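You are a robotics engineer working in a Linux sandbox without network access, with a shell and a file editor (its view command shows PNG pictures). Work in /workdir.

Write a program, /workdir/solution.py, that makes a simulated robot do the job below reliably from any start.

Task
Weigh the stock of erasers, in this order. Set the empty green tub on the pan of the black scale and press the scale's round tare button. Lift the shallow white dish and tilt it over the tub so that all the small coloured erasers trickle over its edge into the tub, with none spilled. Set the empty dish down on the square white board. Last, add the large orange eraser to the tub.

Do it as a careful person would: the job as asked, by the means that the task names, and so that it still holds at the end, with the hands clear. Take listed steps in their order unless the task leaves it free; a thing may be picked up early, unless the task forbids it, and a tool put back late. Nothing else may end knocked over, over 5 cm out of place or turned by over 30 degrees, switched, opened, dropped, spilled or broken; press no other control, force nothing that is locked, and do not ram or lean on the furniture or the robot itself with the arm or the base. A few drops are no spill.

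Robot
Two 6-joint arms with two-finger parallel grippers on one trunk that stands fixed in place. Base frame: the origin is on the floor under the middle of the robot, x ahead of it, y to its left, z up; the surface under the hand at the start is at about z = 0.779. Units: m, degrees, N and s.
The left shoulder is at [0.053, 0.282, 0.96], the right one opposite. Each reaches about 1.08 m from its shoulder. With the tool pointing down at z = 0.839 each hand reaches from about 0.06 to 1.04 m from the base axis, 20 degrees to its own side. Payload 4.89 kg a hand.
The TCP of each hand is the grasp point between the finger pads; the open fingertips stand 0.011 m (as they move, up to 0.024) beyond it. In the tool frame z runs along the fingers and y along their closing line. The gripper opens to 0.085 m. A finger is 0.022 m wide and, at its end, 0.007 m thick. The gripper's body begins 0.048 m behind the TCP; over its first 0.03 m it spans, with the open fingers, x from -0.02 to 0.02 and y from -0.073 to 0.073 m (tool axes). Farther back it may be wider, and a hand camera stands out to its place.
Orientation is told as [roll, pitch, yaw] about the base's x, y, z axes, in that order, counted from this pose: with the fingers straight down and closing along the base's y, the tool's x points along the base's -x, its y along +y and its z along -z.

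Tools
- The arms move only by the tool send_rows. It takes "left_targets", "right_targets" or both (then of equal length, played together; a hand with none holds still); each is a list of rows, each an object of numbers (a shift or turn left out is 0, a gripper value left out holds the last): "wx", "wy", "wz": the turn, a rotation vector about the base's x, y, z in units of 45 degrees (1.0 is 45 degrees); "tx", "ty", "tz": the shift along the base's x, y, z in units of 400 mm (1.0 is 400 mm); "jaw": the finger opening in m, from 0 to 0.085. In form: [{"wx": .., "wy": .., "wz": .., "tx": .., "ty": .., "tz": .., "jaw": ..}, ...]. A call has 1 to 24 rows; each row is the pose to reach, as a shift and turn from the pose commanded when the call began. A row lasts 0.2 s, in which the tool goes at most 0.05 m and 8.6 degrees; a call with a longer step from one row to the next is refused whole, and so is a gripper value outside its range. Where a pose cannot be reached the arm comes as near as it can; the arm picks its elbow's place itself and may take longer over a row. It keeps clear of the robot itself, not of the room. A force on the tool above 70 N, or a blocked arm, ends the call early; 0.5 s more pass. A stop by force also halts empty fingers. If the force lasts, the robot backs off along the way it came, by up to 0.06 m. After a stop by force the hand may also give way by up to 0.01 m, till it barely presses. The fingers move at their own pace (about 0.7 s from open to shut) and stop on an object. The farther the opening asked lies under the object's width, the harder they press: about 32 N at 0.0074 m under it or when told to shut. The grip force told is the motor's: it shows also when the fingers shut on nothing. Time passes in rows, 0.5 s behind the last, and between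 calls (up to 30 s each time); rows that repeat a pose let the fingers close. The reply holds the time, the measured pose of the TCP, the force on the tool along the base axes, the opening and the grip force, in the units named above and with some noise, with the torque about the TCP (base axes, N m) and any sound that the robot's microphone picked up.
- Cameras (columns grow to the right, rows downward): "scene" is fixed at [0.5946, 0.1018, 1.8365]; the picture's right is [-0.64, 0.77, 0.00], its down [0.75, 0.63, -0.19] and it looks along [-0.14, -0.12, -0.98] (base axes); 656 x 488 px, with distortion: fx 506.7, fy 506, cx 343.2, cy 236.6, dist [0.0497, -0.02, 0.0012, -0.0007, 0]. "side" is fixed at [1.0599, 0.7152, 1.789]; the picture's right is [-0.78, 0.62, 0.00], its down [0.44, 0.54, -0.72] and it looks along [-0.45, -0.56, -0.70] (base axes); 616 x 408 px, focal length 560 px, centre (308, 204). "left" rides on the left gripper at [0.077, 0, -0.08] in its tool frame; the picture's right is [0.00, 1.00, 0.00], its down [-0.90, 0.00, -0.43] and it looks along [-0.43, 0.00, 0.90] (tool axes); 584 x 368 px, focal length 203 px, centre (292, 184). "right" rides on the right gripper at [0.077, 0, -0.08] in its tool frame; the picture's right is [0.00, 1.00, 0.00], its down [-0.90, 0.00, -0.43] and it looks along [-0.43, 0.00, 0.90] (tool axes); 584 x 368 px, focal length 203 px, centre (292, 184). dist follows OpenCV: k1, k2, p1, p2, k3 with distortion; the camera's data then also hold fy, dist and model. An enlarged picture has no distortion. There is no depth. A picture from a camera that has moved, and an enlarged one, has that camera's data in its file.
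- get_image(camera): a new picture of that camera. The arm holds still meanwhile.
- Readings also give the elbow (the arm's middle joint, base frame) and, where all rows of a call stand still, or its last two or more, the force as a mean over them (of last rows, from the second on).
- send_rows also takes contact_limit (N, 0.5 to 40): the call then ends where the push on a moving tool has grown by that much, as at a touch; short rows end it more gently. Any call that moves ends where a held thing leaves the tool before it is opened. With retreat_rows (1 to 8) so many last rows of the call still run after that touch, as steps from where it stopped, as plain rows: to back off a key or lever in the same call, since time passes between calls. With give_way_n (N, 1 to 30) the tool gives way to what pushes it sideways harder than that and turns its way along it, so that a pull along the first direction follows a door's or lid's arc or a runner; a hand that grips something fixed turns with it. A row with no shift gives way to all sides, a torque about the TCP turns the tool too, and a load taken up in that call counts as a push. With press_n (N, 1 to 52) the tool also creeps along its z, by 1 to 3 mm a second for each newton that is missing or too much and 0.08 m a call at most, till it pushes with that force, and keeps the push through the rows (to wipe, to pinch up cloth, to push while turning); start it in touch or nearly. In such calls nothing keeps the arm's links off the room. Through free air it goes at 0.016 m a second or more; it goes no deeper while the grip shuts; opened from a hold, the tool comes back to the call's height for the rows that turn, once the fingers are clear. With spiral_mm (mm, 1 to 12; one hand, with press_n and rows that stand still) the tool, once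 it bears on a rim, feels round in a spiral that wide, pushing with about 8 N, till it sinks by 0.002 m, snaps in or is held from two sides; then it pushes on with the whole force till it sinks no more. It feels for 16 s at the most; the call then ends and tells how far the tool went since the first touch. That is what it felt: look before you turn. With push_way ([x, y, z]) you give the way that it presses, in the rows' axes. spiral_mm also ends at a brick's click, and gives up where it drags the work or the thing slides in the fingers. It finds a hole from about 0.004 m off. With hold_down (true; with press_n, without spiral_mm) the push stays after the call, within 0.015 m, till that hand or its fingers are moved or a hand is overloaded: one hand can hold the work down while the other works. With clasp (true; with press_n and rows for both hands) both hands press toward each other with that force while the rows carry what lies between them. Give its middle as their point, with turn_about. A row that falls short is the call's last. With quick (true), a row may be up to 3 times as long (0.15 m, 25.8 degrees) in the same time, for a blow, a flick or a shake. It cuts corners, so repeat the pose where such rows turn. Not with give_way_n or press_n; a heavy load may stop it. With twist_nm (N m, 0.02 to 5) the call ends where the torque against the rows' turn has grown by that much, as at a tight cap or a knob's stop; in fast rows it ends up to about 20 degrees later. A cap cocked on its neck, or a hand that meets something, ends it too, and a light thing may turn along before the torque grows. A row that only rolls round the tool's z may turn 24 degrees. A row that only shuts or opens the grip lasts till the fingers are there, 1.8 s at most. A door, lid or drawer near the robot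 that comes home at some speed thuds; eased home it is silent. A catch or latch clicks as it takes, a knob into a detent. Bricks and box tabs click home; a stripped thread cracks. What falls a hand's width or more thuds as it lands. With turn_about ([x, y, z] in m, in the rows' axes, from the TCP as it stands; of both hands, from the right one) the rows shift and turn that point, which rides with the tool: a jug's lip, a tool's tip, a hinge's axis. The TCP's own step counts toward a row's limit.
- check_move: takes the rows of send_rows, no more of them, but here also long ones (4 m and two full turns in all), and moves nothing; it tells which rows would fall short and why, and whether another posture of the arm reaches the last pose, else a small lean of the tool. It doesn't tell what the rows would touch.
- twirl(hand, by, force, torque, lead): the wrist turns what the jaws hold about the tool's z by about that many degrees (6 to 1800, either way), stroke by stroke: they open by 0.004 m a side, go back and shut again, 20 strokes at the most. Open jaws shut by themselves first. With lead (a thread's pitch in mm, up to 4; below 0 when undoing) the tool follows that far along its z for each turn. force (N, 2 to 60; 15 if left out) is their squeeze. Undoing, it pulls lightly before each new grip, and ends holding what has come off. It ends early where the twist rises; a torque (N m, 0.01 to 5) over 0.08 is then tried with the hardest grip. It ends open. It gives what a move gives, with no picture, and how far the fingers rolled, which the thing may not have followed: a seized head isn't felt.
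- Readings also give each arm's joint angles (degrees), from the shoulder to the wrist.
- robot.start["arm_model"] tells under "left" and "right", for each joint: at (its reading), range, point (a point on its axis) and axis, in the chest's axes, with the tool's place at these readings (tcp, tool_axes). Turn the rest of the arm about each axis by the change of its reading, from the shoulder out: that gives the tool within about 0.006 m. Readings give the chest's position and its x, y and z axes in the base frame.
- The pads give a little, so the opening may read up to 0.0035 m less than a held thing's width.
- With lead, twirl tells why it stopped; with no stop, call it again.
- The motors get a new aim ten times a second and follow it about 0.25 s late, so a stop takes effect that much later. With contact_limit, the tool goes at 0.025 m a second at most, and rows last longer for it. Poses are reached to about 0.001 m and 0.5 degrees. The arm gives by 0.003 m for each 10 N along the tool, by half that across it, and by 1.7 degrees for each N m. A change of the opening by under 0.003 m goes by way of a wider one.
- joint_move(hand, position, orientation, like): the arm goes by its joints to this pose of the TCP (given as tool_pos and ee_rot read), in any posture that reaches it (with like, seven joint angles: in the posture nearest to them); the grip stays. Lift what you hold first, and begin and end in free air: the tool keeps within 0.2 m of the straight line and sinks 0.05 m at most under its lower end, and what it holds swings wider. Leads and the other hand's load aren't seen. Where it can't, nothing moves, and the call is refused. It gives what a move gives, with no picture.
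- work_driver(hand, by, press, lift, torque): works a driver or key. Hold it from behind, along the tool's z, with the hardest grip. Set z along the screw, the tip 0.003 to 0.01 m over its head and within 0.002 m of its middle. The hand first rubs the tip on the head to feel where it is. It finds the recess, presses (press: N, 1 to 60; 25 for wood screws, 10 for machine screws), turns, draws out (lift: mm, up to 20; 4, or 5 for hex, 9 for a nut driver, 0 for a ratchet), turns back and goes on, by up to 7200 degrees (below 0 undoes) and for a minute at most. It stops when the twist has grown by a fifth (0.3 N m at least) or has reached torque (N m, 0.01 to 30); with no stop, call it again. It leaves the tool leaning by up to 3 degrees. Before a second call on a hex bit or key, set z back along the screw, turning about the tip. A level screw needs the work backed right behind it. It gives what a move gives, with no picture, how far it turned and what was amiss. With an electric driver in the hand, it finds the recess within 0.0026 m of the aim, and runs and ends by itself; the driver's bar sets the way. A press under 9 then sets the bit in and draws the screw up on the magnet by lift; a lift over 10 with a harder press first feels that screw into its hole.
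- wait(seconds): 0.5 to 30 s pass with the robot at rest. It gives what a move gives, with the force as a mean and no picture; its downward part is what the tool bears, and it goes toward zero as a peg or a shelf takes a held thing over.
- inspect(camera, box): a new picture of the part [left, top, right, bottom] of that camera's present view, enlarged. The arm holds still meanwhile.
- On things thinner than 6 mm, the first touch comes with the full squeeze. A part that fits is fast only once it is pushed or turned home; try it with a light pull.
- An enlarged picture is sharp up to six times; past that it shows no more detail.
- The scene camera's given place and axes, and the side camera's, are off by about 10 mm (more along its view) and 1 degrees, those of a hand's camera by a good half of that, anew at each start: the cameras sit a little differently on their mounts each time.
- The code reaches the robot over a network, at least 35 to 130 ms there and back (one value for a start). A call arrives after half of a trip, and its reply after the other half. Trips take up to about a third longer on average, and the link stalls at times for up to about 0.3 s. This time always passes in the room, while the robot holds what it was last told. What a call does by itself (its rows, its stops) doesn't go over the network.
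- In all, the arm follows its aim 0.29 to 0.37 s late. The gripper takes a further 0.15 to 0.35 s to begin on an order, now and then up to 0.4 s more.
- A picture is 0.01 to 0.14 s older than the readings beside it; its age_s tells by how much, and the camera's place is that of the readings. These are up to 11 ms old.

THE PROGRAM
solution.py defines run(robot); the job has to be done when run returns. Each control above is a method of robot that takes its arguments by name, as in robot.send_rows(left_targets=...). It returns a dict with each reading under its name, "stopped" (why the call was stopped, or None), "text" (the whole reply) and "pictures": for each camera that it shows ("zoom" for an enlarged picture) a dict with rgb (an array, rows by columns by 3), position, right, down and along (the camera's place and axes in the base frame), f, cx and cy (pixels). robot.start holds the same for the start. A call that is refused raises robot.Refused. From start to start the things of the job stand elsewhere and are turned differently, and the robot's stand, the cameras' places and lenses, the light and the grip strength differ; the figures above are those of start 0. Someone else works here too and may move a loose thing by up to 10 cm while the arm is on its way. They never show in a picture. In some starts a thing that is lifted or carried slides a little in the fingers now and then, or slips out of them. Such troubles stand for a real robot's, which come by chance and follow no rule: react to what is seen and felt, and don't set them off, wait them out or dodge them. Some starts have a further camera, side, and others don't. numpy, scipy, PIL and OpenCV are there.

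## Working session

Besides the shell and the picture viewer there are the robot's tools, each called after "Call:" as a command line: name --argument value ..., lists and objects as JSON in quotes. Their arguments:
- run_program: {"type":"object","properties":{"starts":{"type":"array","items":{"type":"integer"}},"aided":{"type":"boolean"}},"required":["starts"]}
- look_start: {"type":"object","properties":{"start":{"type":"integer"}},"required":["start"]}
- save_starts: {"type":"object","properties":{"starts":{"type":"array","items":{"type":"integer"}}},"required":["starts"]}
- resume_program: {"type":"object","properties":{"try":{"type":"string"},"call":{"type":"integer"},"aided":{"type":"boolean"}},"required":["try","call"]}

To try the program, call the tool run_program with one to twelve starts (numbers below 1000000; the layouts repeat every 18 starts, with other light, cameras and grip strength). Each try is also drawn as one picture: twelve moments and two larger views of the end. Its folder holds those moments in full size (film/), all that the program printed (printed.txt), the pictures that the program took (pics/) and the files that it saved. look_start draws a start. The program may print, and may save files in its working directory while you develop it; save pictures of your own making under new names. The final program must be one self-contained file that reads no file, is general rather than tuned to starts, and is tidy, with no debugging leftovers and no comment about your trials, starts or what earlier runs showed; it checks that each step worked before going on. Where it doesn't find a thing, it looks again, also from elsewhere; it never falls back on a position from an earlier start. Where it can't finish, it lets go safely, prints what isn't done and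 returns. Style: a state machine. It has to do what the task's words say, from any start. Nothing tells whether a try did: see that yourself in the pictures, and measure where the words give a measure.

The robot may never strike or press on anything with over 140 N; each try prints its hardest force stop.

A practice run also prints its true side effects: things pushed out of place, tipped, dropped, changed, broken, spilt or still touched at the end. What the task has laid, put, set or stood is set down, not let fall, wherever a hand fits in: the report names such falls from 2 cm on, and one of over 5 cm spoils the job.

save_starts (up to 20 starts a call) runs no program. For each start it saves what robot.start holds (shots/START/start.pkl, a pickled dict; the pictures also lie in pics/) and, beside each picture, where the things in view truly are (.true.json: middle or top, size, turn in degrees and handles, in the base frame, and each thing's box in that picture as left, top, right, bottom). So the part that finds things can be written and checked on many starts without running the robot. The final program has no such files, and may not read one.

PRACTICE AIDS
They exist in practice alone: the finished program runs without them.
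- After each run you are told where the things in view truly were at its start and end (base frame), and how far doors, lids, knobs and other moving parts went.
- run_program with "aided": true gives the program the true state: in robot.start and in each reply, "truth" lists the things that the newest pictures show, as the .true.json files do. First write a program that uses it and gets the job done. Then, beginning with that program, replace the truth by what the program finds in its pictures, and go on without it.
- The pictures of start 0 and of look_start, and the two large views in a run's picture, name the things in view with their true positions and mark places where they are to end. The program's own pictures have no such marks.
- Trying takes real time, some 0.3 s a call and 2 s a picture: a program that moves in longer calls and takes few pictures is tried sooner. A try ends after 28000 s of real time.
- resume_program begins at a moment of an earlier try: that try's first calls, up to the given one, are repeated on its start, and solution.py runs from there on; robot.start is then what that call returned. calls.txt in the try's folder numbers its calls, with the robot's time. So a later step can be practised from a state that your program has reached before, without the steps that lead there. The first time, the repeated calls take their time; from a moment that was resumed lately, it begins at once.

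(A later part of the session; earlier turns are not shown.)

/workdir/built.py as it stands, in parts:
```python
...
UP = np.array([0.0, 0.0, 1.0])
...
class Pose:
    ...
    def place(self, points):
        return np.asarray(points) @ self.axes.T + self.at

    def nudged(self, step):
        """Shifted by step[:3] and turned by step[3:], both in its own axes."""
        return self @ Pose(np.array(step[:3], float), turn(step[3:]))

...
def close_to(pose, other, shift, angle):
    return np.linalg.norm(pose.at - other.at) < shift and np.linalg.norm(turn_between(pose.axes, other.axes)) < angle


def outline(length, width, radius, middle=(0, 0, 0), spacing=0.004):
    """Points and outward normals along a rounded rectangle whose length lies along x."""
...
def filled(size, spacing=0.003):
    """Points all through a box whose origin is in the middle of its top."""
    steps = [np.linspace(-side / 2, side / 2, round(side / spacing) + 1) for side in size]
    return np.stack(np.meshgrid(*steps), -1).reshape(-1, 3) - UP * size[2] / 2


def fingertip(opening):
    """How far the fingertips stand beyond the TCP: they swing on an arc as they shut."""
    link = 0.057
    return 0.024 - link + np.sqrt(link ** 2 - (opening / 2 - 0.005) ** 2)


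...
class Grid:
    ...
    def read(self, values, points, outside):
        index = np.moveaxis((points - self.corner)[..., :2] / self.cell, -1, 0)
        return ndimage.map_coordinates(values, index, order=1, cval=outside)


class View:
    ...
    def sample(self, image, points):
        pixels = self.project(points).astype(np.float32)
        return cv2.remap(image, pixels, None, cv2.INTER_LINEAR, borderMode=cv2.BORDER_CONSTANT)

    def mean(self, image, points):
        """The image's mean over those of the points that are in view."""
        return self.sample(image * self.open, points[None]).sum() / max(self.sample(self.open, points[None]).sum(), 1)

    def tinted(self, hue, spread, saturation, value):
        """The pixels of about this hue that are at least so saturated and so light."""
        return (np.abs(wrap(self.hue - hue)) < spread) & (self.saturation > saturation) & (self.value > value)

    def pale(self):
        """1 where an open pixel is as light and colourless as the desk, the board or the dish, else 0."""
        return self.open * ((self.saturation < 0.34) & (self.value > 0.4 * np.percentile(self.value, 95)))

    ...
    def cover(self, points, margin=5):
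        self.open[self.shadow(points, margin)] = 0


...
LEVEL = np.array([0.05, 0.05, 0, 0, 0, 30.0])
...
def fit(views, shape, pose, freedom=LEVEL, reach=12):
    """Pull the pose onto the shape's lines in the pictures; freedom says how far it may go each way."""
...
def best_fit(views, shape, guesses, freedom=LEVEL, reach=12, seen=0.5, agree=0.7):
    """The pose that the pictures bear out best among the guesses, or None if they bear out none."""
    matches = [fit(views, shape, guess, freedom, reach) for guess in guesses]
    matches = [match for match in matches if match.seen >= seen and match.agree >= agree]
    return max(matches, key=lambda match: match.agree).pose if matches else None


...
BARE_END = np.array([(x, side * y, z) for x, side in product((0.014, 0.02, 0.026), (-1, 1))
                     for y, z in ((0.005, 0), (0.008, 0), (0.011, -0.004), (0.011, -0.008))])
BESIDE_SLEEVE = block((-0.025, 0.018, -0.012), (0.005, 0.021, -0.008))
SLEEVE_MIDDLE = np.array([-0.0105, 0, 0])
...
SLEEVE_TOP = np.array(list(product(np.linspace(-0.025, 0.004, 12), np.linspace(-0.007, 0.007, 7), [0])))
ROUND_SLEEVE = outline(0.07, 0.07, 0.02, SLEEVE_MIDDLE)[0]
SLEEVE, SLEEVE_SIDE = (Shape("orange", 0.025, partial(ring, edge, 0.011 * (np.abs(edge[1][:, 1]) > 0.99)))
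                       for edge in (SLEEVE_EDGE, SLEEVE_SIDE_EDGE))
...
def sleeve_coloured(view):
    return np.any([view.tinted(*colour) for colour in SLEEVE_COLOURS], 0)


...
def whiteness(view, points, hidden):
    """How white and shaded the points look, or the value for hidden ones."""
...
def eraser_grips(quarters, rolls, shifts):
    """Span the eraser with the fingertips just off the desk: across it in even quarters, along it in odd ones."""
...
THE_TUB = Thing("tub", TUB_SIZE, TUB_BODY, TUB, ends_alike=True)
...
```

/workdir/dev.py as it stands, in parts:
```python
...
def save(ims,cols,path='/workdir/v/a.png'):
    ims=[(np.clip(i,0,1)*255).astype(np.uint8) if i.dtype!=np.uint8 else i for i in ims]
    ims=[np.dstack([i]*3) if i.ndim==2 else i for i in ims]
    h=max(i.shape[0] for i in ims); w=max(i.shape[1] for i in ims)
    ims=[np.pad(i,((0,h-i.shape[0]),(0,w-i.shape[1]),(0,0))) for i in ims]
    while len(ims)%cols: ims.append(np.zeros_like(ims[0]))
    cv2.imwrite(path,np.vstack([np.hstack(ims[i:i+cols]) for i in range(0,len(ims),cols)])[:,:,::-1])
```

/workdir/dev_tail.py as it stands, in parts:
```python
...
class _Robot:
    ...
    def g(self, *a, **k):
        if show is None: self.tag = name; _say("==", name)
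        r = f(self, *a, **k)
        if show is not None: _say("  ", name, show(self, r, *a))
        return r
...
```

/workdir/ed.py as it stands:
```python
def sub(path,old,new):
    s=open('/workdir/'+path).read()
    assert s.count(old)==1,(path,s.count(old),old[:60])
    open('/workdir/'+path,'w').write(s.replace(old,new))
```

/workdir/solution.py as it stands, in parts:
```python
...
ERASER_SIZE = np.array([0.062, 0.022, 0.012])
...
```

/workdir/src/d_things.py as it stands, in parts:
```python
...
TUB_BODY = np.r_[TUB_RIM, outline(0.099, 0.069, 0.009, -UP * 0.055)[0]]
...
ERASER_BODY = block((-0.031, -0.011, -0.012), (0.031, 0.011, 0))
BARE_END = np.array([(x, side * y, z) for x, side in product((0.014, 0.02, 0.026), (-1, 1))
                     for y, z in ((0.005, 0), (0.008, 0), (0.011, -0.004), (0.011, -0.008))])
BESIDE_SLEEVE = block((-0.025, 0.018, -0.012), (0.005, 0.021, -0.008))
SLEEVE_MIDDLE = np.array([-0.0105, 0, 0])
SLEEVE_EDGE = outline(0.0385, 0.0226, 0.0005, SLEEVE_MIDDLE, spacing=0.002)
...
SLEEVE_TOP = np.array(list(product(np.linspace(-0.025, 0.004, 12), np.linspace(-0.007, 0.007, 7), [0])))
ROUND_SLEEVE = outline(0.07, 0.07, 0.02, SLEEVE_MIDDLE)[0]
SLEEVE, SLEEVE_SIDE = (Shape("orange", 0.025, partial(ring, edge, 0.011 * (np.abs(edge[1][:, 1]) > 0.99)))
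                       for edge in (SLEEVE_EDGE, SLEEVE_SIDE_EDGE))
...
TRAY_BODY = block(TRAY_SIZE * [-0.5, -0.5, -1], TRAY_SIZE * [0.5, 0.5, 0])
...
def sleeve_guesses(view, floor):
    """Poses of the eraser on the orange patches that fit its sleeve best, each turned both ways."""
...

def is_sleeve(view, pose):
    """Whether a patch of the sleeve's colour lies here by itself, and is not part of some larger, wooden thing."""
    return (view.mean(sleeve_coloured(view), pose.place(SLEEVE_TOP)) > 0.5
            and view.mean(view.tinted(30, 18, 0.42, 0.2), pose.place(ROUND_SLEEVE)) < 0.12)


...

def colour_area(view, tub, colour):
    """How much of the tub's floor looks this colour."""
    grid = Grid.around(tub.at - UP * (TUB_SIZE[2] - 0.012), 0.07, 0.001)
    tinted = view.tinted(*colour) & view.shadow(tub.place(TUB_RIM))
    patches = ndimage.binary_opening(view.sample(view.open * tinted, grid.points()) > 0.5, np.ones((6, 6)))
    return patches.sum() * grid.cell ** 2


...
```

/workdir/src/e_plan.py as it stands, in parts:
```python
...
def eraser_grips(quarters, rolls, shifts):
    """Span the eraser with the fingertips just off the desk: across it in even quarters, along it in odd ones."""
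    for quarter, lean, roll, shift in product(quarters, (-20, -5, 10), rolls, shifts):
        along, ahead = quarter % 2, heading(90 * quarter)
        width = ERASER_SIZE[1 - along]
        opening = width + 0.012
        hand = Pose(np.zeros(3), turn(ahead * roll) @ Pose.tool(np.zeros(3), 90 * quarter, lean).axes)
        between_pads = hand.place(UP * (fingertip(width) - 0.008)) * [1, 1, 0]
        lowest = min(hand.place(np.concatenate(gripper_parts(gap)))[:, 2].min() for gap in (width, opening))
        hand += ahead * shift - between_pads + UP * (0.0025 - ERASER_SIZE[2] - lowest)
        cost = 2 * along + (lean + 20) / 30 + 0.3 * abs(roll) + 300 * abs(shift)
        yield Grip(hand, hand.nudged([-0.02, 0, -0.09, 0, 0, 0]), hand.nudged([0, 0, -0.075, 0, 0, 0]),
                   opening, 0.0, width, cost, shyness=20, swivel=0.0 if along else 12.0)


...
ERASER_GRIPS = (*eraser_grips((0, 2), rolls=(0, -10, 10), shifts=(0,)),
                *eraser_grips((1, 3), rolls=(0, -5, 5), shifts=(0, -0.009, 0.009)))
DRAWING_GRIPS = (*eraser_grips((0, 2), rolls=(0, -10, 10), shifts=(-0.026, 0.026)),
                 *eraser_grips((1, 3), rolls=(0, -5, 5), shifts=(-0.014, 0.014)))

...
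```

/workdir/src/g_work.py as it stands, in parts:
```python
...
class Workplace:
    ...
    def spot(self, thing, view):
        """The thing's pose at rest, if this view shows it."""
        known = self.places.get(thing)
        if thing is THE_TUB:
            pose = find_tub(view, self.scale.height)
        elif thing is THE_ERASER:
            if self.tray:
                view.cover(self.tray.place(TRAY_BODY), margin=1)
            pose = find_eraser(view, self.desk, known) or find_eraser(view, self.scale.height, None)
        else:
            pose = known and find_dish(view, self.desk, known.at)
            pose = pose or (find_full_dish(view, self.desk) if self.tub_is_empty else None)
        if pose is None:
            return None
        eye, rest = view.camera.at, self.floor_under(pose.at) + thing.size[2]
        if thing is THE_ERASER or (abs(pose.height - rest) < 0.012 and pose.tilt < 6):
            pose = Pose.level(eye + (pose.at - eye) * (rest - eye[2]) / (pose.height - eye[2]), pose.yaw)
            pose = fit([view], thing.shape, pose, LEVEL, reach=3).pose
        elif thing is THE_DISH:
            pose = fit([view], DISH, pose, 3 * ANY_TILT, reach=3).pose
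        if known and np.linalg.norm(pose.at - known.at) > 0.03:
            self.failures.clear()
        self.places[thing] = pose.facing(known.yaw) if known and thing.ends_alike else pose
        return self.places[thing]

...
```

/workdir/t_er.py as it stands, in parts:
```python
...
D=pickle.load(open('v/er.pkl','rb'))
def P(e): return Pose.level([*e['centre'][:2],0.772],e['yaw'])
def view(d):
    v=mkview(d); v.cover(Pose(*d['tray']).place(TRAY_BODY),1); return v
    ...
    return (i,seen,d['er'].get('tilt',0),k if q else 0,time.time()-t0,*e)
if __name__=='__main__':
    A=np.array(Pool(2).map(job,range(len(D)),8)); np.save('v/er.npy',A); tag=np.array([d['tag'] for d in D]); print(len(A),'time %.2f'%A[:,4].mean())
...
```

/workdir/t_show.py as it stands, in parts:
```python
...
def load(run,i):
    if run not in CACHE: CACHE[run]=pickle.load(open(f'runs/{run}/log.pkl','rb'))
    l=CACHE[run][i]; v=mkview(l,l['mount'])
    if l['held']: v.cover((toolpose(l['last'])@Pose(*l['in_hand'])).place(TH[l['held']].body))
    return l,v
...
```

```bash
cd /workdir && cat > t_dir.py <<'E'
from t_er import *
TIP=outline(0.062,0.022,0.0005,spacing=0.002); k=TIP[0][:,0]>0.014; TIP=(TIP[0][k],TIP[1][k])
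def edge(v,p,ch,w):
    offs=np.linspace(-1,1,13)*max(0.003,w*np.linalg.norm(p.at-v.camera.at)/203)
    Q=p.place(TIP[0][:,None]+TIP[1][:,None]*offs[:,None]-UP*0.002)
    prof=v.sample(ch,Q); op=v.sample(v.pale(),Q).min(1)>0.9
    if op.mean()<0.3: return np.nan
    lin=prof[:,:1]+(prof[:,-1:]-prof[:,:1])*np.linspace(0,1,13)
    return np.median(np.ptp(prof-lin,axis=1)[op])
def job(i):
    d=D[i]; v=view(d); p=P(d['er'])
    seen=(v.sample(v.open,p.place(filled(np.array([0.038,0.022,0.001]))+SLEEVE_MIDDLE)[None])>0.9).mean()
    if seen<0.5 or d['er'].get('tilt',0)>20: return None
    m=fit([v],SLEEVE,p,LEVEL,6); p=m.pose; ends=[p,p.nudged([*2*SLEEVE_MIDDLE,0,0,180])]
    f=[i,seen,np.linalg.norm(p.at-v.camera.at),m.seen,m.agree,v.mean(sleeve_coloured(v),p.place(SLEEVE_TOP)),v.mean(v.tinted(30,18,0.42,0.2),p.place(ROUND_SLEEVE))]
    for e in ends:
        Q=e.place(BARE_END); vis,pale,wh,li=(v.sample(im,Q[None])[0] for im in(v.open,v.pale(),v.channels['white'],v.channels['light']))
        ok=pale>0.5
        f+=[vis.mean(),ok.sum()/max(vis.sum(),1),wh[ok].mean() if ok.any() else np.nan,li[ok].std() if ok.any() else np.nan,edge(v,e,v.channels['light'],2.5),edge(v,e,v.channels['white'],2.5)]
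    f+=[max(whiteness(v,p.place(BESIDE_SLEEVE*[1,s,1]),-1) for s in(1,-1)),np.median(v.sample(v.rgb[...,1].copy(),p.place(ROUND_SLEEVE)[None]))]
    return f
if __name__=='__main__':
    A=np.array([f for f in Pool(2).map(job,range(len(D)),8) if f]); np.save('v/dir.npy',A)
E
export OMP_NUM_THREADS=1 OPENBLAS_NUM_THREADS=1; time python t_dir.py; cat > t_dir2.py <<'E'
import numpy as np,pickle
np.set_printoptions(precision=3,suppress=True,linewidth=200)
A=np.load('v/dir.npy'); I=[d['id'] for d in pickle.load(open('v/er.pkl','rb'))]
near=A[:,2]<0.3; q=[0,2,10,50,90,100]
print(len(A),near.sum())
for n,c in(('agree',4),('top',5),('round',6),('desk',19)): print(n,np.nanpercentile(A[near,c],q))
print('low agree',[(I[int(a[0])],round(a[4],2)) for a in A[near] if a[4]<0.85][:30])
print('top/round',[(I[int(a[0])],round(a[5],2),round(a[6],2)) for a in A[near] if a[5]<0.5 or a[6]>0.12][:30])
T,F=A[:,7:13],A[:,13:19]; both=near&(T[:,0]>0.7)&(F[:,0]>0.7)&(T[:,1]>0.5)&(F[:,1]>0.5); br=A[:,20]>0.95
for nm,k in(('normal',both&~br),('bright',both&br)):
    print(nm,k.sum())
    for j,n in((2,'white'),(3,'std'),(4,'edge'),(5,'wedge')): print('  ',n,'diff',np.nanpercentile((T-F)[k,j],q),'true',np.nanpercentile(T[k,j],q[:4]),'false',np.nanpercentile(F[k,j],q[3:]))
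print('true end pale share',np.percentile(T[near&(T[:,0]>0.7),1],q))
E
python t_dir2.py
```

```text
496 260
agree [0.764 0.943 0.955 1.    1.    1.   ]
top [0.    0.841 0.963 0.997 1.    1.   ]
round [0.    0.    0.    0.    0.155 0.212]
desk [-1.    -1.    -1.    -0.195 -0.044  0.   ]
low agree [('019_406:39', np.float64(0.76))]
top/round [('013_222:28', np.float64(1.0), np.float64(0.18)), ('013_222:29', np.float64(1.0), np.float64(0.19)), ('013_24:28', np.float64(1.0), np.float64(0.18)), ('013_24:29', np.float64(0.99), np.float64(0.2)), ('013_240:31', np.float64(1.0), np.float64(0.17)), ('013_240:32', np.float64(1.0), np.float64(0.18)), ('014_204:28', np.float64(1.0), np.float64(0.18)), ('014_204:29', np.float64(0.99), np.float64(0.2)), ('015_330:44', np.float64(1.0), np.float64(0.17)), ('015_330:45', np.float64(1.0), np.float64(0.19)), ('021_234:16', np.float64(0.96), np.float64(0.2)), ('021_402:11', np.float64(1.0), np.float64(0.17)), ('021_402:12', np.float64(0.99), np.float64(0.15)), ('021_402:13', np.float64(0.82), np.float64(0.18)), ('021_402:18', np.float64(1.0), np.float64(0.21)), ('022_402:28', np.float64(0.98), np.float64(0.18)), ('022_402:29', np.float64(0.98), np.float64(0.16)), ('022_402:30', np.float64(0.96), np.float64(0.2)), ('022_408:29', np.float64(0.09), np.float64(0.0)), ('022_500:39', np.float64(0.96), np.float64(0.14)), ('022_616:29', np.float64(1.0), np.float64(0.16)), ('026_402:11', np.float64(0.99), np.float64(0.17)), ('026_402:12', np.float64(1.0), np.float64(0.14)), ('026_402:13', np.float64(0.79), np.float64(0.18)), ('026_402:20', np.float64(0.98), np.float64(0.18)), ('026_402:21', np.float64(0.99), np.float64(0.14)), ('026_402:22', np.float64(0.08), np.float64(0.17)), ('026_402:29', np.float64(1.0), np.float64(0.18)), ('026_402:30', np.float64(0.97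), np.float64(0.16)), ('026_402:31', np.float64(1.0), np.float64(0.17))]
normal 122
   white diff [-0.068  0.021  0.052  0.084  0.109  0.144] true [-0.212 -0.19  -0.167 -0.131] false [-0.214 -0.182 -0.144]
   std diff [-0.078 -0.062 -0.008  0.098  0.184  0.276] true [0.029 0.03  0.064 0.164] false [0.054 0.121 0.287]
   edge diff [0.029 0.049 0.063 0.12  0.223 0.3  ] true [0.043 0.06  0.074 0.135] false [0.012 0.02  0.043]
   wedge diff [0.01  0.016 0.017 0.029 0.045 0.071] true [0.017 0.021 0.024 0.035] false [0.006 0.01  0.014]
bright 76
   white diff [-0.162 -0.159 -0.092 -0.014  0.078  0.214] true [-0.197 -0.181 -0.165 -0.104] false [-0.072 -0.008  0.   ]
   std diff [-0.044 -0.018  0.052  0.162  0.26   0.374] true [0.    0.05  0.118 0.199] false [0.036 0.076 0.102]
   edge diff [0.    0.027 0.059 0.164 0.289 0.349] true [0.    0.054 0.067 0.175] false [0.008 0.011 0.035]
   wedge diff [0.    0.018 0.023 0.061 0.109 0.137] true [0.    0.024 0.031 0.07 ] false [0.007 0.011 0.018]
true end pale share [0.516 0.708 0.75  0.958 1.    1.022]
real	0m11.979s
user	0m21.564s
sys	0m0.679s
```

```bash
cd /workdir && python - <<'E'
s=open('src/d_things.py').read()
a=s.index('BARE_END = '); b=s.index('SLEEVE_MIDDLE = ')
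s=s[:a]+'''ERASER_EDGE = outline(0.062, 0.022, 0.0005, -UP * 0.002, spacing=0.002)
BARE_END_EDGE = tuple(part[ERASER_EDGE[0][:, 0] > 0.014] for part in ERASER_EDGE)
FAINT_OUTLINE = 0.036       # the desk's own marks stay under this
'''+s[b:]
s=s.replace('ROUND_SLEEVE = outline(0.07, 0.07, 0.02, SLEEVE_MIDDLE)[0]\n','')
a=s.index('def is_sleeve('); b=s.index('def colour_area(')
s=s[:a]+'''def bare_end_outline(view, eraser):
    """How clearly a pale end shows its outline there; a hidden one counts as faint."""
    points, normals = BARE_END_EDGE
    reach = max(0.003, 2.5 * np.linalg.norm(eraser.at - view.camera.at) / view.focus[0])
    probes = eraser.place(points[:, None] + normals[:, None] * np.linspace(-reach, reach, 13)[:, None])
    visible, pale, light = (view.sample(image, probes) for image in (view.open, view.pale(), view.channels["light"]))
    bumps = np.ptp(light - np.linspace(light[:, 0], light[:, -1], 13, axis=1), axis=1) * (pale[:, 0] > 0.5)
    visible = visible.min(1) > 0.9
    return np.median(bumps[visible]) if visible.mean() > 0.3 else FAINT_OUTLINE


def toward_white_end(view, sleeve, known):
    """The sleeve's pose with x toward the end that shows a pale outline, or in doubt is as it was known."""
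    ends = [sleeve, sleeve.nudged([*2 * SLEEVE_MIDDLE, 0, 0, 180])]
    scores = [bare_end_outline(view, end) + FAINT_OUTLINE * bool(known and close_to(end, known, 0.008, 10))
              for end in ends]
    return ends[np.argmax(scores)] if max(scores) >= max(FAINT_OUTLINE, 1.5 * min(scores)) else None


def find_eraser(view, floor, known):
    """An orange sleeve with a white end sticking out of it.

    Once the eraser is known, a part of the sleeve will do, or one long side as when it lies on edge.
    """
    kinds = [(SLEEVE, 0.0, 0.8)] + ([(SLEEVE, 0.0, 0.4), (SLEEVE_SIDE, -0.005, 0.9)] if known else [])
    for (shape, inset, seen), guess in product(kinds, sleeve_guesses(view, floor)):
        sleeve = best_fit([view], shape, [guess.nudged([0, inset, 0, 0, 0, 0])], LEVEL, reach=8, seen=seen, agree=0.85)
        if sleeve and view.mean(sleeve_coloured(view), sleeve.place(SLEEVE_TOP)) > 0.5:
            if eraser := toward_white_end(view, sleeve, known):
                return eraser
    return None


'''+s[b:]
open('src/d_things.py','w').write(s)
E
export OMP_NUM_THREADS=1 OPENBLAS_NUM_THREADS=1; time python t_er.py
```

```text
749 time 1.04
survey [(0.95, 170, 141), (0.6, 0, 0), (0.3, 5, 0), (0, 8, 0)]
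add_eraser [(0.95, 230, 223), (0.6, 40, 38), (0.3, 37, 35), (0, 191, 8)]
check_tub [(0.95, 34, 33), (0.6, 5, 4), (0.3, 3, 2), (0, 26, 0)]
err [[1.0, 0.6], [2.3, 2.9], [4.2, 5.9]] on scale level 2
bad 014_202:2(1.0 -23,-2,179) 014_202:3(1.0 -22,-1,179) 014_202:35(0.0 -181,92,-108) 014_202:44(0.0 -181,92,-107) 014_202:53(0.0 -181,92,-108) 014_202:62(0.0 -181,91,-108) 014_202:71(0.0 -181,91,-108) 014_202:80(0.0 -180,92,-107) 014_202:89(0.0 -181,92,-108) 016_202:2(1.0 -22,-1,179) 016_317:2(1.0 2,7,14) 019_410:30(0.0 -240,85,99) 019_410:36(0.0 -243,87,97) 019_410:39(0.0 -240,85,99) 019_410:54(0.0 -243,87,97) 019_410:57(0.0 -241,81,99) 019_410:63(0.0 -244,87,92) 019_410:72(0.0 -243,88,95) 019_410:81(0.0 -242,87,96) 019_410:90(0.0 -243,87,97) 021_402:37(0.4 6,-12,-91) 022_410:33(0.5 4,-5,-5) 022_616:2(1.0 -23,-4,-178) 022_616:3(1.0 -22,-3,179) 023_500:6(0.4 -150,77,-102) 025_410:21(0.0 -256,117,-84) 025_410:38(0.0 -256,116,-83) 025_410:59(0.0 -249,119,-82) 025_410:65(0.1 -270,92,7) 025_410:66(0.0 -248,120,-81) 025_410:75(0.0 -249,120,-81) 025_410:81(0.1 -271,92,7) 025_410:90(0.1 -271,92,7) 025_410:91(0.0 -248,120,-81) 025_410:96(0.0 -244,92,98) 025_410:97(0.1 -270,92,7) 025_410:107(0.1 -270,92,6) 025_410:108(0.0 -248,120,-81) 026_402:17(1.0 63,108,-179) 026_402:18(0.6 8,13,102)
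miss 022_408:29(1.0) 026_402:16(1.0) 026_402:19(1.0) 026_402:22(1.0) 026_402:25(1.0) 026_402:27(0.6) 026_402:39(1.0)
real	6m34.362s
user	11m34.379s
sys	1m0.015s
```

```bash
cd /workdir && python - <<'E'
from ed import sub
sub('src/d_things.py','''    scores = [bare_end_outline(view, end) + FAINT_OUTLINE * bool(known and close_to(end, known, 0.008, 10))
              for end in ends]
    return ends[np.argmax(scores)] if max(scores) >= max(FAINT_OUTLINE, 1.5 * min(scores)) else None
''','''    outlines = [bare_end_outline(view, end) for end in ends]
    if max(outlines) >= max(FAINT_OUTLINE, 1.5 * min(outlines)):
        return ends[np.argmax(outlines)]
    return next((end for end in ends if known and close_to(end, known, 0.008, 10)), None)
''')
sub('src/g_work.py','''            if self.tray:
                view.cover(self.tray.place(TRAY_BODY), margin=1)
''','''            for place, body in ((self.tray, TRAY_BODY), (self.places.get(THE_TUB), TUB_BODY)):
                if place:
                    view.cover(place.place(body), margin=1)
''')
E
python - <<'E'
from dev import *
def patch(g):
    tip=fingertip(g.width); out=[]
    for s in(-1,1):
        P=np.array([(x,s*(g.width/2-0.001),tip-z) for x in np.arange(-0.01075,0.011,0.0005) for z in np.arange(0.00025,0.03,0.0005)])
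        Q=g.hand.place(P); k=(Q[:,2]<0)&(np.abs(Q[:,0])<0.0315)&(np.abs(Q[:,1])<0.0115)
        out.append(int(k.sum()*0.25))
    return min(out)
for q,rolls,shifts in((0,(0,10),(0,-0.026,0.026)),(1,(0,3,5),(0,-0.009,0.009,-0.014,0.014))):
    for r in rolls:
        G=list(eraser_grips((q,),(r,),shifts)); print(q,r,shifts,np.array([patch(g) for g in G]).reshape(3,-1).tolist())
E
```

```text
0 0 (0, -0.026, 0.026) [[134, 98, 109], [188, 140, 143], [169, 130, 125]]
0 10 (0, -0.026, 0.026) [[24, 16, 24], [76, 55, 60], [56, 48, 38]]
1 0 (0, -0.009, 0.009, -0.014, 0.014) [[131, 74, 93, 40, 60], [188, 113, 118, 70, 75], [168, 109, 100, 69, 60]]
1 3 (0, -0.009, 0.009, -0.014, 0.014) [[54, 22, 47, 6, 31], [109, 64, 69, 39, 44], [88, 61, 49, 39, 28]]
1 5 (0, -0.009, 0.009, -0.014, 0.014) [[19, 3, 19, 0, 15], [56, 30, 38, 17, 25], [35, 30, 14, 21, 5]]
```

```bash
cd /workdir && python - <<'E'
from ed import sub
sub('src/e_plan.py','UP * (0.0025 - ERASER_SIZE[2] - lowest)','UP * (0.0015 - ERASER_SIZE[2] - lowest)')
sub('src/e_plan.py','rolls=(0, -5, 5), shifts=(0, -0.009, 0.009)','rolls=(0, -3, 3), shifts=(0, -0.009, 0.009)')
sub('src/e_plan.py','rolls=(0, -5, 5), shifts=(-0.014, 0.014)','rolls=(0,), shifts=(-0.014, 0.014)')
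sub('src/e_plan.py','0.3 * abs(roll) + 300 * abs(shift)','(0.3 + 0.4 * along) * abs(roll) + (300 + 100 * along) * abs(shift)')
E
./build.sh && cat dev_eraser.py >> solution.py; awk 'length>120' src/*.py
```

```text
1504 solution.py
```

Call:
run_program --starts '[234,402,408]' --aided true

```text
start 234: the program ran to its end; ended at 961 s after 425 calls; force stops 0; side effects: none; picture: runs/027_start234/film.png
truly, at the start (base frame, m): small parts tub middle [0.512, -0.168, 0.812], turned 53.0 degrees; kitchen scale pan top [0.658, 0.18, 0.778], turned -90.0 degrees; kitchen scale tare button middle [0.554, 0.125, 0.779], slid to -0.0 (shut 0.0, open 0.002); eraser dish middle [0.42, 0.18, 0.77], turned -90.0 degrees; small block eraser middle [0.408, 0.2, 0.768], turned -90.0 degrees; small block eraser middle [0.408, 0.16, 0.768], turned -90.0 degrees; small block eraser middle [0.434, 0.2, 0.768], turned -90.0 degrees; small block eraser middle [0.434, 0.16, 0.768], turned -90.0 degrees; square work board middle [0.611, -0.101, 0.782], turned -89.0 degrees; eraser middle [0.797, 0.152, 0.766], turned -51.0 degrees; sticky note middle [0.6, -0.102, 0.785], turned -84.0 degrees; sharpened pencil middle [0.559, -0.055, 0.789], turned -174.0 degrees; shavings bin middle [0.41, 0.403, 0.859], turned -96.0 degrees; electric pencil sharpener middle [0.423, 0.391, 0.84], turned -96.0 degrees; steel ruler middle [0.403, -0.071, 0.78], turned -90.0 degrees; sharpened pencil middle [0.556, -0.034, 0.789], turned -176.0 degrees
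truly, at the end (base frame, m): small parts tub middle [0.656, 0.18, 0.805], turned 77.0 degrees; kitchen scale pan top [0.658, 0.18, 0.778], turned -90.0 degrees; kitchen scale tare button middle [0.554, 0.125, 0.779], slid to -0.0 (shut 0.0, open 0.002); eraser dish middle [0.42, 0.18, 0.77], turned -90.0 degrees; small block eraser middle [0.408, 0.2, 0.768], turned -90.0 degrees; small block eraser middle [0.408, 0.16, 0.768], turned -90.0 degrees; small block eraser middle [0.434, 0.2, 0.768], turned -90.0 degrees; small block eraser middle [0.434, 0.16, 0.768], turned -90.0 degrees; square work board middle [0.611, -0.101, 0.782], turned -89.0 degrees; eraser middle [0.888, 0.119, 0.766], turned 166.0 degrees; sharpened pencil middle [0.836, 0.056, 0.82], turned -171.0 degrees; sharpened pencil middle [0.837, -0.011, 0.82], turned -171.0 degrees; unsharpened pencil middle [0.842, -0.043, 0.82], turned -171.0 degrees; pencil tray middle [0.839, -0.054, 0.802], turned -89.0 degrees; unsharpened pencil middle [0.847, -0.074, 0.82], turned -171.0 degrees; wooden stop block middle [0.914, 0.329, 0.768], turned -97.0 degrees
truly, parts that move: kitchen scale tare button slides from 0 (shut) to 2 (open) mm: -0 at the start, -0 to -0 on the way, -0 at the end; clamp lever turns from -3 (shut) to 75 (open) degrees: -0.5 at the start, -0.5 to -0.5 on the way, -0.5 at the end
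Not done: tare the scale; pour the small erasers into the tub; set the dish on the board; add the large eraser

start 402: the program ran to its end; ended at 976 s after 450 calls; force stops 0; side effects: none; picture: runs/027_start402/film.png
truly, at the start (base frame, m): small parts tub middle [0.722, -0.171, 0.812], turned -10.0 degrees; kitchen scale pan top [0.708, 0.18, 0.778], turned -90.0 degrees; kitchen scale tare button middle [0.604, 0.125, 0.779], slid to -0.0 (shut 0.0, open 0.002); eraser dish middle [0.47, 0.18, 0.77], turned -90.0 degrees; small block eraser middle [0.458, 0.2, 0.768], turned -90.0 degrees; small block eraser middle [0.458, 0.16, 0.768], turned -90.0 degrees; small block eraser middle [0.484, 0.2, 0.768], turned -90.0 degrees; small block eraser middle [0.484, 0.16, 0.768], turned -90.0 degrees; square work board middle [0.662, -0.101, 0.782], turned -89.0 degrees; eraser middle [0.898, 0.275, 0.766], turned -97.0 degrees; shavings bin middle [0.46, 0.403, 0.859], turned -96.0 degrees; electric pencil sharpener middle [0.473, 0.391, 0.84], turned -96.0 degrees; sticky note middle [0.65, -0.102, 0.785], turned -84.0 degrees; sharpened pencil middle [0.609, -0.055, 0.789], turned -174.0 degrees; steel ruler middle [0.453, -0.071, 0.78], turned -90.0 degrees; sharpened pencil middle [0.606, -0.034, 0.789], turned -176.0 degrees
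truly, at the end (base frame, m): small parts tub middle [0.702, 0.181, 0.805], turned 75.0 degrees; kitchen scale pan top [0.701, 0.182, 0.778], turned -90.0 degrees; kitchen scale tare button middle [0.597, 0.128, 0.779], slid to -0.0 (shut 0.0, open 0.002); eraser dish middle [0.47, 0.18, 0.77], turned -90.0 degrees; small block eraser middle [0.458, 0.2, 0.768], turned -90.0 degrees; small block eraser middle [0.458, 0.16, 0.768], turned -90.0 degrees; small block eraser middle [0.484, 0.2, 0.768], turned -90.0 degrees; small block eraser middle [0.484, 0.16, 0.768], turned -90.0 degrees; square work board middle [0.661, -0.101, 0.782], turned -89.0 degrees; eraser middle [0.843, 0.082, 0.766], turned -52.0 degrees; sharpened pencil middle [0.881, 0.035, 0.82], turned -168.0 degrees; sharpened pencil middle [0.884, -0.032, 0.82], turned -169.0 degrees; unsharpened pencil middle [0.891, -0.063, 0.82], turned -169.0 degrees; kitchen scale middle [0.683, 0.182, 0.769], turned -90.0 degrees; pencil tray middle [0.889, -0.074, 0.802], turned -86.0 degrees; unsharpened pencil middle [0.897, -0.094, 0.82], turned -169.0 degrees
truly, parts that move: kitchen scale tare button slides from 0 (shut) to 2 (open) mm: -0 at the start, -0 to -0 on the way, -0 at the end; clamp lever turns from -3 (shut) to 75 (open) degrees: -0.5 at the start, -0.5 to -0.5 on the way, -0.5 at the end
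PLACE_TUB: the fingers did not get hold of the tub
TARE: the arm fell short of its aim
TARE: the arm fell short of its aim
TARE: the arm fell short of its aim
TARE: the arm fell short of its aim
TARE: the arm fell short of its aim
TARE: the arm fell short of its aim
TARE: the arm fell short of its aim
TARE: the arm fell short of its aim
Not done: tare the scale; pour the small erasers into the tub; set the dish on the board; add the large eraser

start 408: the program ran to its end; ended at 1695 s after 814 calls; force stops 0; side effects: none; picture: runs/027_start408/film.png
truly, at the start (base frame, m): small parts tub middle [0.654, -0.146, 0.812], turned -67.0 degrees; kitchen scale pan top [0.758, 0.23, 0.778], turned -90.0 degrees; kitchen scale tare button middle [0.654, 0.175, 0.779], slid to -0.0 (shut 0.0, open 0.002); eraser dish middle [0.52, 0.23, 0.77], turned -90.0 degrees; small block eraser middle [0.508, 0.25, 0.768], turned -90.0 degrees; small block eraser middle [0.508, 0.21, 0.768], turned -90.0 degrees; small block eraser middle [0.534, 0.25, 0.768], turned -90.0 degrees; small block eraser middle [0.534, 0.21, 0.768], turned -90.0 degrees; square work board middle [0.711, -0.051, 0.782], turned -89.0 degrees; eraser middle [0.905, 0.223, 0.766], turned -102.0 degrees; shavings bin middle [0.51, 0.453, 0.859], turned -96.0 degrees; electric pencil sharpener middle [0.523, 0.441, 0.84], turned -96.0 degrees; small barrel plug middle [0.514, 0.387, 0.781], turned -6.0 degrees; sticky note middle [0.7, -0.052, 0.785], turned -84.0 degrees; thick cable connector middle [0.684, -0.424, 0.788], turned 27.0 degrees; steel ruler middle [0.503, -0.021, 0.78], turned -90.0 degrees
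truly, at the end (base frame, m): small parts tub middle [0.761, 0.23, 0.805], turned -97.0 degrees; kitchen scale pan top [0.758, 0.23, 0.778], turned -90.0 degrees; kitchen scale tare button middle [0.654, 0.175, 0.779], slid to -0.0 (shut 0.0, open 0.002); eraser dish middle [0.52, 0.23, 0.77], turned -90.0 degrees; small block eraser middle [0.508, 0.25, 0.768], turned -90.0 degrees; small block eraser middle [0.508, 0.21, 0.768], turned -90.0 degrees; small block eraser middle [0.534, 0.25, 0.768], turned -90.0 degrees; small block eraser middle [0.534, 0.21, 0.768], turned -90.0 degrees; square work board middle [0.711, -0.051, 0.782], turned -89.0 degrees; eraser middle [0.948, 0.185, 0.766], turned -4.0 degrees; sharpened pencil middle [0.936, 0.103, 0.82], turned -171.0 degrees; sharpened pencil middle [0.936, 0.036, 0.82], turned -171.0 degrees; kitchen scale middle [0.74, 0.23, 0.769], turned -90.0 degrees; unsharpened pencil middle [0.942, 0.005, 0.82], turned -171.0 degrees; pencil tray middle [0.939, -0.006, 0.802], turned -89.0 degrees; unsharpened pencil middle [0.947, -0.026, 0.82], turned -171.0 degrees
truly, parts that move: kitchen scale tare button slides from 0 (shut) to 2 (open) mm: -0 at the start, -0 to -0 on the way, -0 at the end; clamp lever turns from -3 (shut) to 75 (open) degrees: -0.5 at the start, -0.5 to -0.5 on the way, -0.5 at the end
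TARE: the arm fell short of its aim
TARE: the arm fell short of its aim
TARE: the arm fell short of its aim
TARE: the arm fell short of its aim
TARE: the arm fell short of its aim
TARE: the arm fell short of its aim
TARE: the arm fell short of its aim
TARE: the arm fell short of its aim
Not done: tare the scale; pour the small erasers into the tub; set the dish on the board; add the large eraser
```

```bash
cd /workdir && ls && cat er.sh lg.sh build.sh && cat dev_eraser.py && ls runs 2>/dev/null | tail
```

```text
build.sh
built.py
cal004.pkl
dev.py
dev_drop.py
dev_eraser.py
dev_resume.py
dev_slow.py
dev_tail.py
e1.py
e2.py
ed.py
er.sh
kin.py
lg.sh
look.npy
mont.py
pics
proto.py
runs
shots
solution.py
src
src_v1
src_v2
src_v3
src_v4
start0
t_board.py
t_bright.py
t_cal.py
t_cam.py
t_clut.py
t_clut2.py
t_col.py
t_crop.py
t_dim.py
t_dir.py
t_dir2.py
t_dish.py
t_empty.py
t_er.py
t_feat.py
t_find.py
t_gap.py
t_geo.py
t_held.py
t_hue.py
t_in.py
t_look.py
t_mc.py
t_mc2.py
t_mc3.py
t_mc4.py
t_mos.py
t_moves.py
t_p.py
t_set.py
t_show.py
t_sl.py
t_tray.py
t_wb.py
t_x.py
tab.py
v
#!/bin/bash
grep -E "##|choose_grip \('large|stop|Traceback|Error" runs/$1/log.txt | sed -n '/##/,$p' | grep -v "stop.*\], \[0.[0-9]*, 0.1[3-9][0-9]*, 0.7[78]" | sed -e "s/['(),]//g" -e 's/stopped in row [0-9]* left hand: the force on the tool changed by as much*/touch/' -e 's/choose_grip large eraser/grip/' -e 's/  */ /g' -e 's/ 0.766\]/]/; s/ 0.802\] -[0-9.]*/]/' | cut -c1-110
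#!/bin/bash
# compact log: lg.sh RUN [from] [to]
sed -n "${2:-1},${3:-9999}p" runs/$1/log.txt | sed -e 's/stopped in row \([0-9]*\) (left hand): the force on the tool changed by as muc/touch/' -e "s/['(),]//g" -e 's/ts tub/T/; s/r dish/D/; s/ eraser \[/ E [/' -e 's/  */ /g' | cut -c1-170
#!/bin/bash
cd /workdir; cat src/*.py > solution.py; [ "$1" = final ] || cat dev_tail.py >> solution.py; python -c "import solution" && wc -l solution.py

# shove the eraser toward the tray and fetch it again (development only)
def _truth(name):
    return next(((t["centre"], t.get("yaw")) for l in reversed(_LOG) for t in l["truth"] if t["name"] == name), None)
def _fetch(self):
    for attempt in range(3):
        try:
            self.search(THE_ERASER); _say("## lies", _truth("eraser"), "tray", _truth("pencil tray"))
            self.take_eraser(); _say("## got", attempt, _truth("eraser"), "tray", _truth("pencil tray")); return True
        except Setback as s:
            _say("## fail", s, _truth("eraser")); self.free_hand(s)
def _scenarios(self):
    self.tag = "add_eraser"; self.tub_is_empty = False
    rng = np.random.default_rng(int(abs(self.mount[0]) * 1e7)); out = self.tray.axes[:, 0]
    for k in range(_COUNT):
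        if not _fetch(self): break
        obstacles = self.clutter.around(THE_ERASER, self.held_pose, [])
        self.carry(self.held_pose + UP * 0.09)
        for _ in range(200):
            goal = Pose.level(self.tray.place([TRAY_SIZE[0] / 2 + rng.uniform(0.05, 0.09), rng.uniform(-0.07, 0.05), 0]), rng.uniform(-180, 180)).at_height(self.desk + 0.012)
            hand = self.hand_for(goal)
            if abs(tilt_and_yaw(hand.axes)[2] + 20) < 110 and crowding(obstacles, hand, self.grip.opening) < 0.2 and self.arm.reaches([hand + UP * 0.1, hand]): break
        else: break
        self.set_down(goal)
        extent = (goal.place(ERASER_BODY) - goal.at) @ out
        tip = Pose.tool(goal.at + out * (extent.max() + 0.03), wrap(self.tray.yaw + 180), -20).at_height(self.desk + 0.029)
        end = tip + out * (TRAY_SIZE[0] / 2 + 0.02 + rng.uniform(0.008, 0.026) - self.tray.inverse().place(tip.at)[0])
        if self.arm.reaches(self.way_to(tip + UP * 0.07) + [tip, end]):
            self.travel(tip + UP * 0.07, 0.0); self.arm.move(tip, step=0.015); self.arm.move(end, step=0.006); self.arm.move(end + out * 0.02, end + out * 0.02 + UP * 0.08)
    else:
        _fetch(self)
    return State.DONE
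Job.tare = _scenarios
_COUNT = 7
023_start500
024_start410
024_start500
025_start410
026_start234
026_start402
026_start408
027_start234
027_start402
027_start408
```

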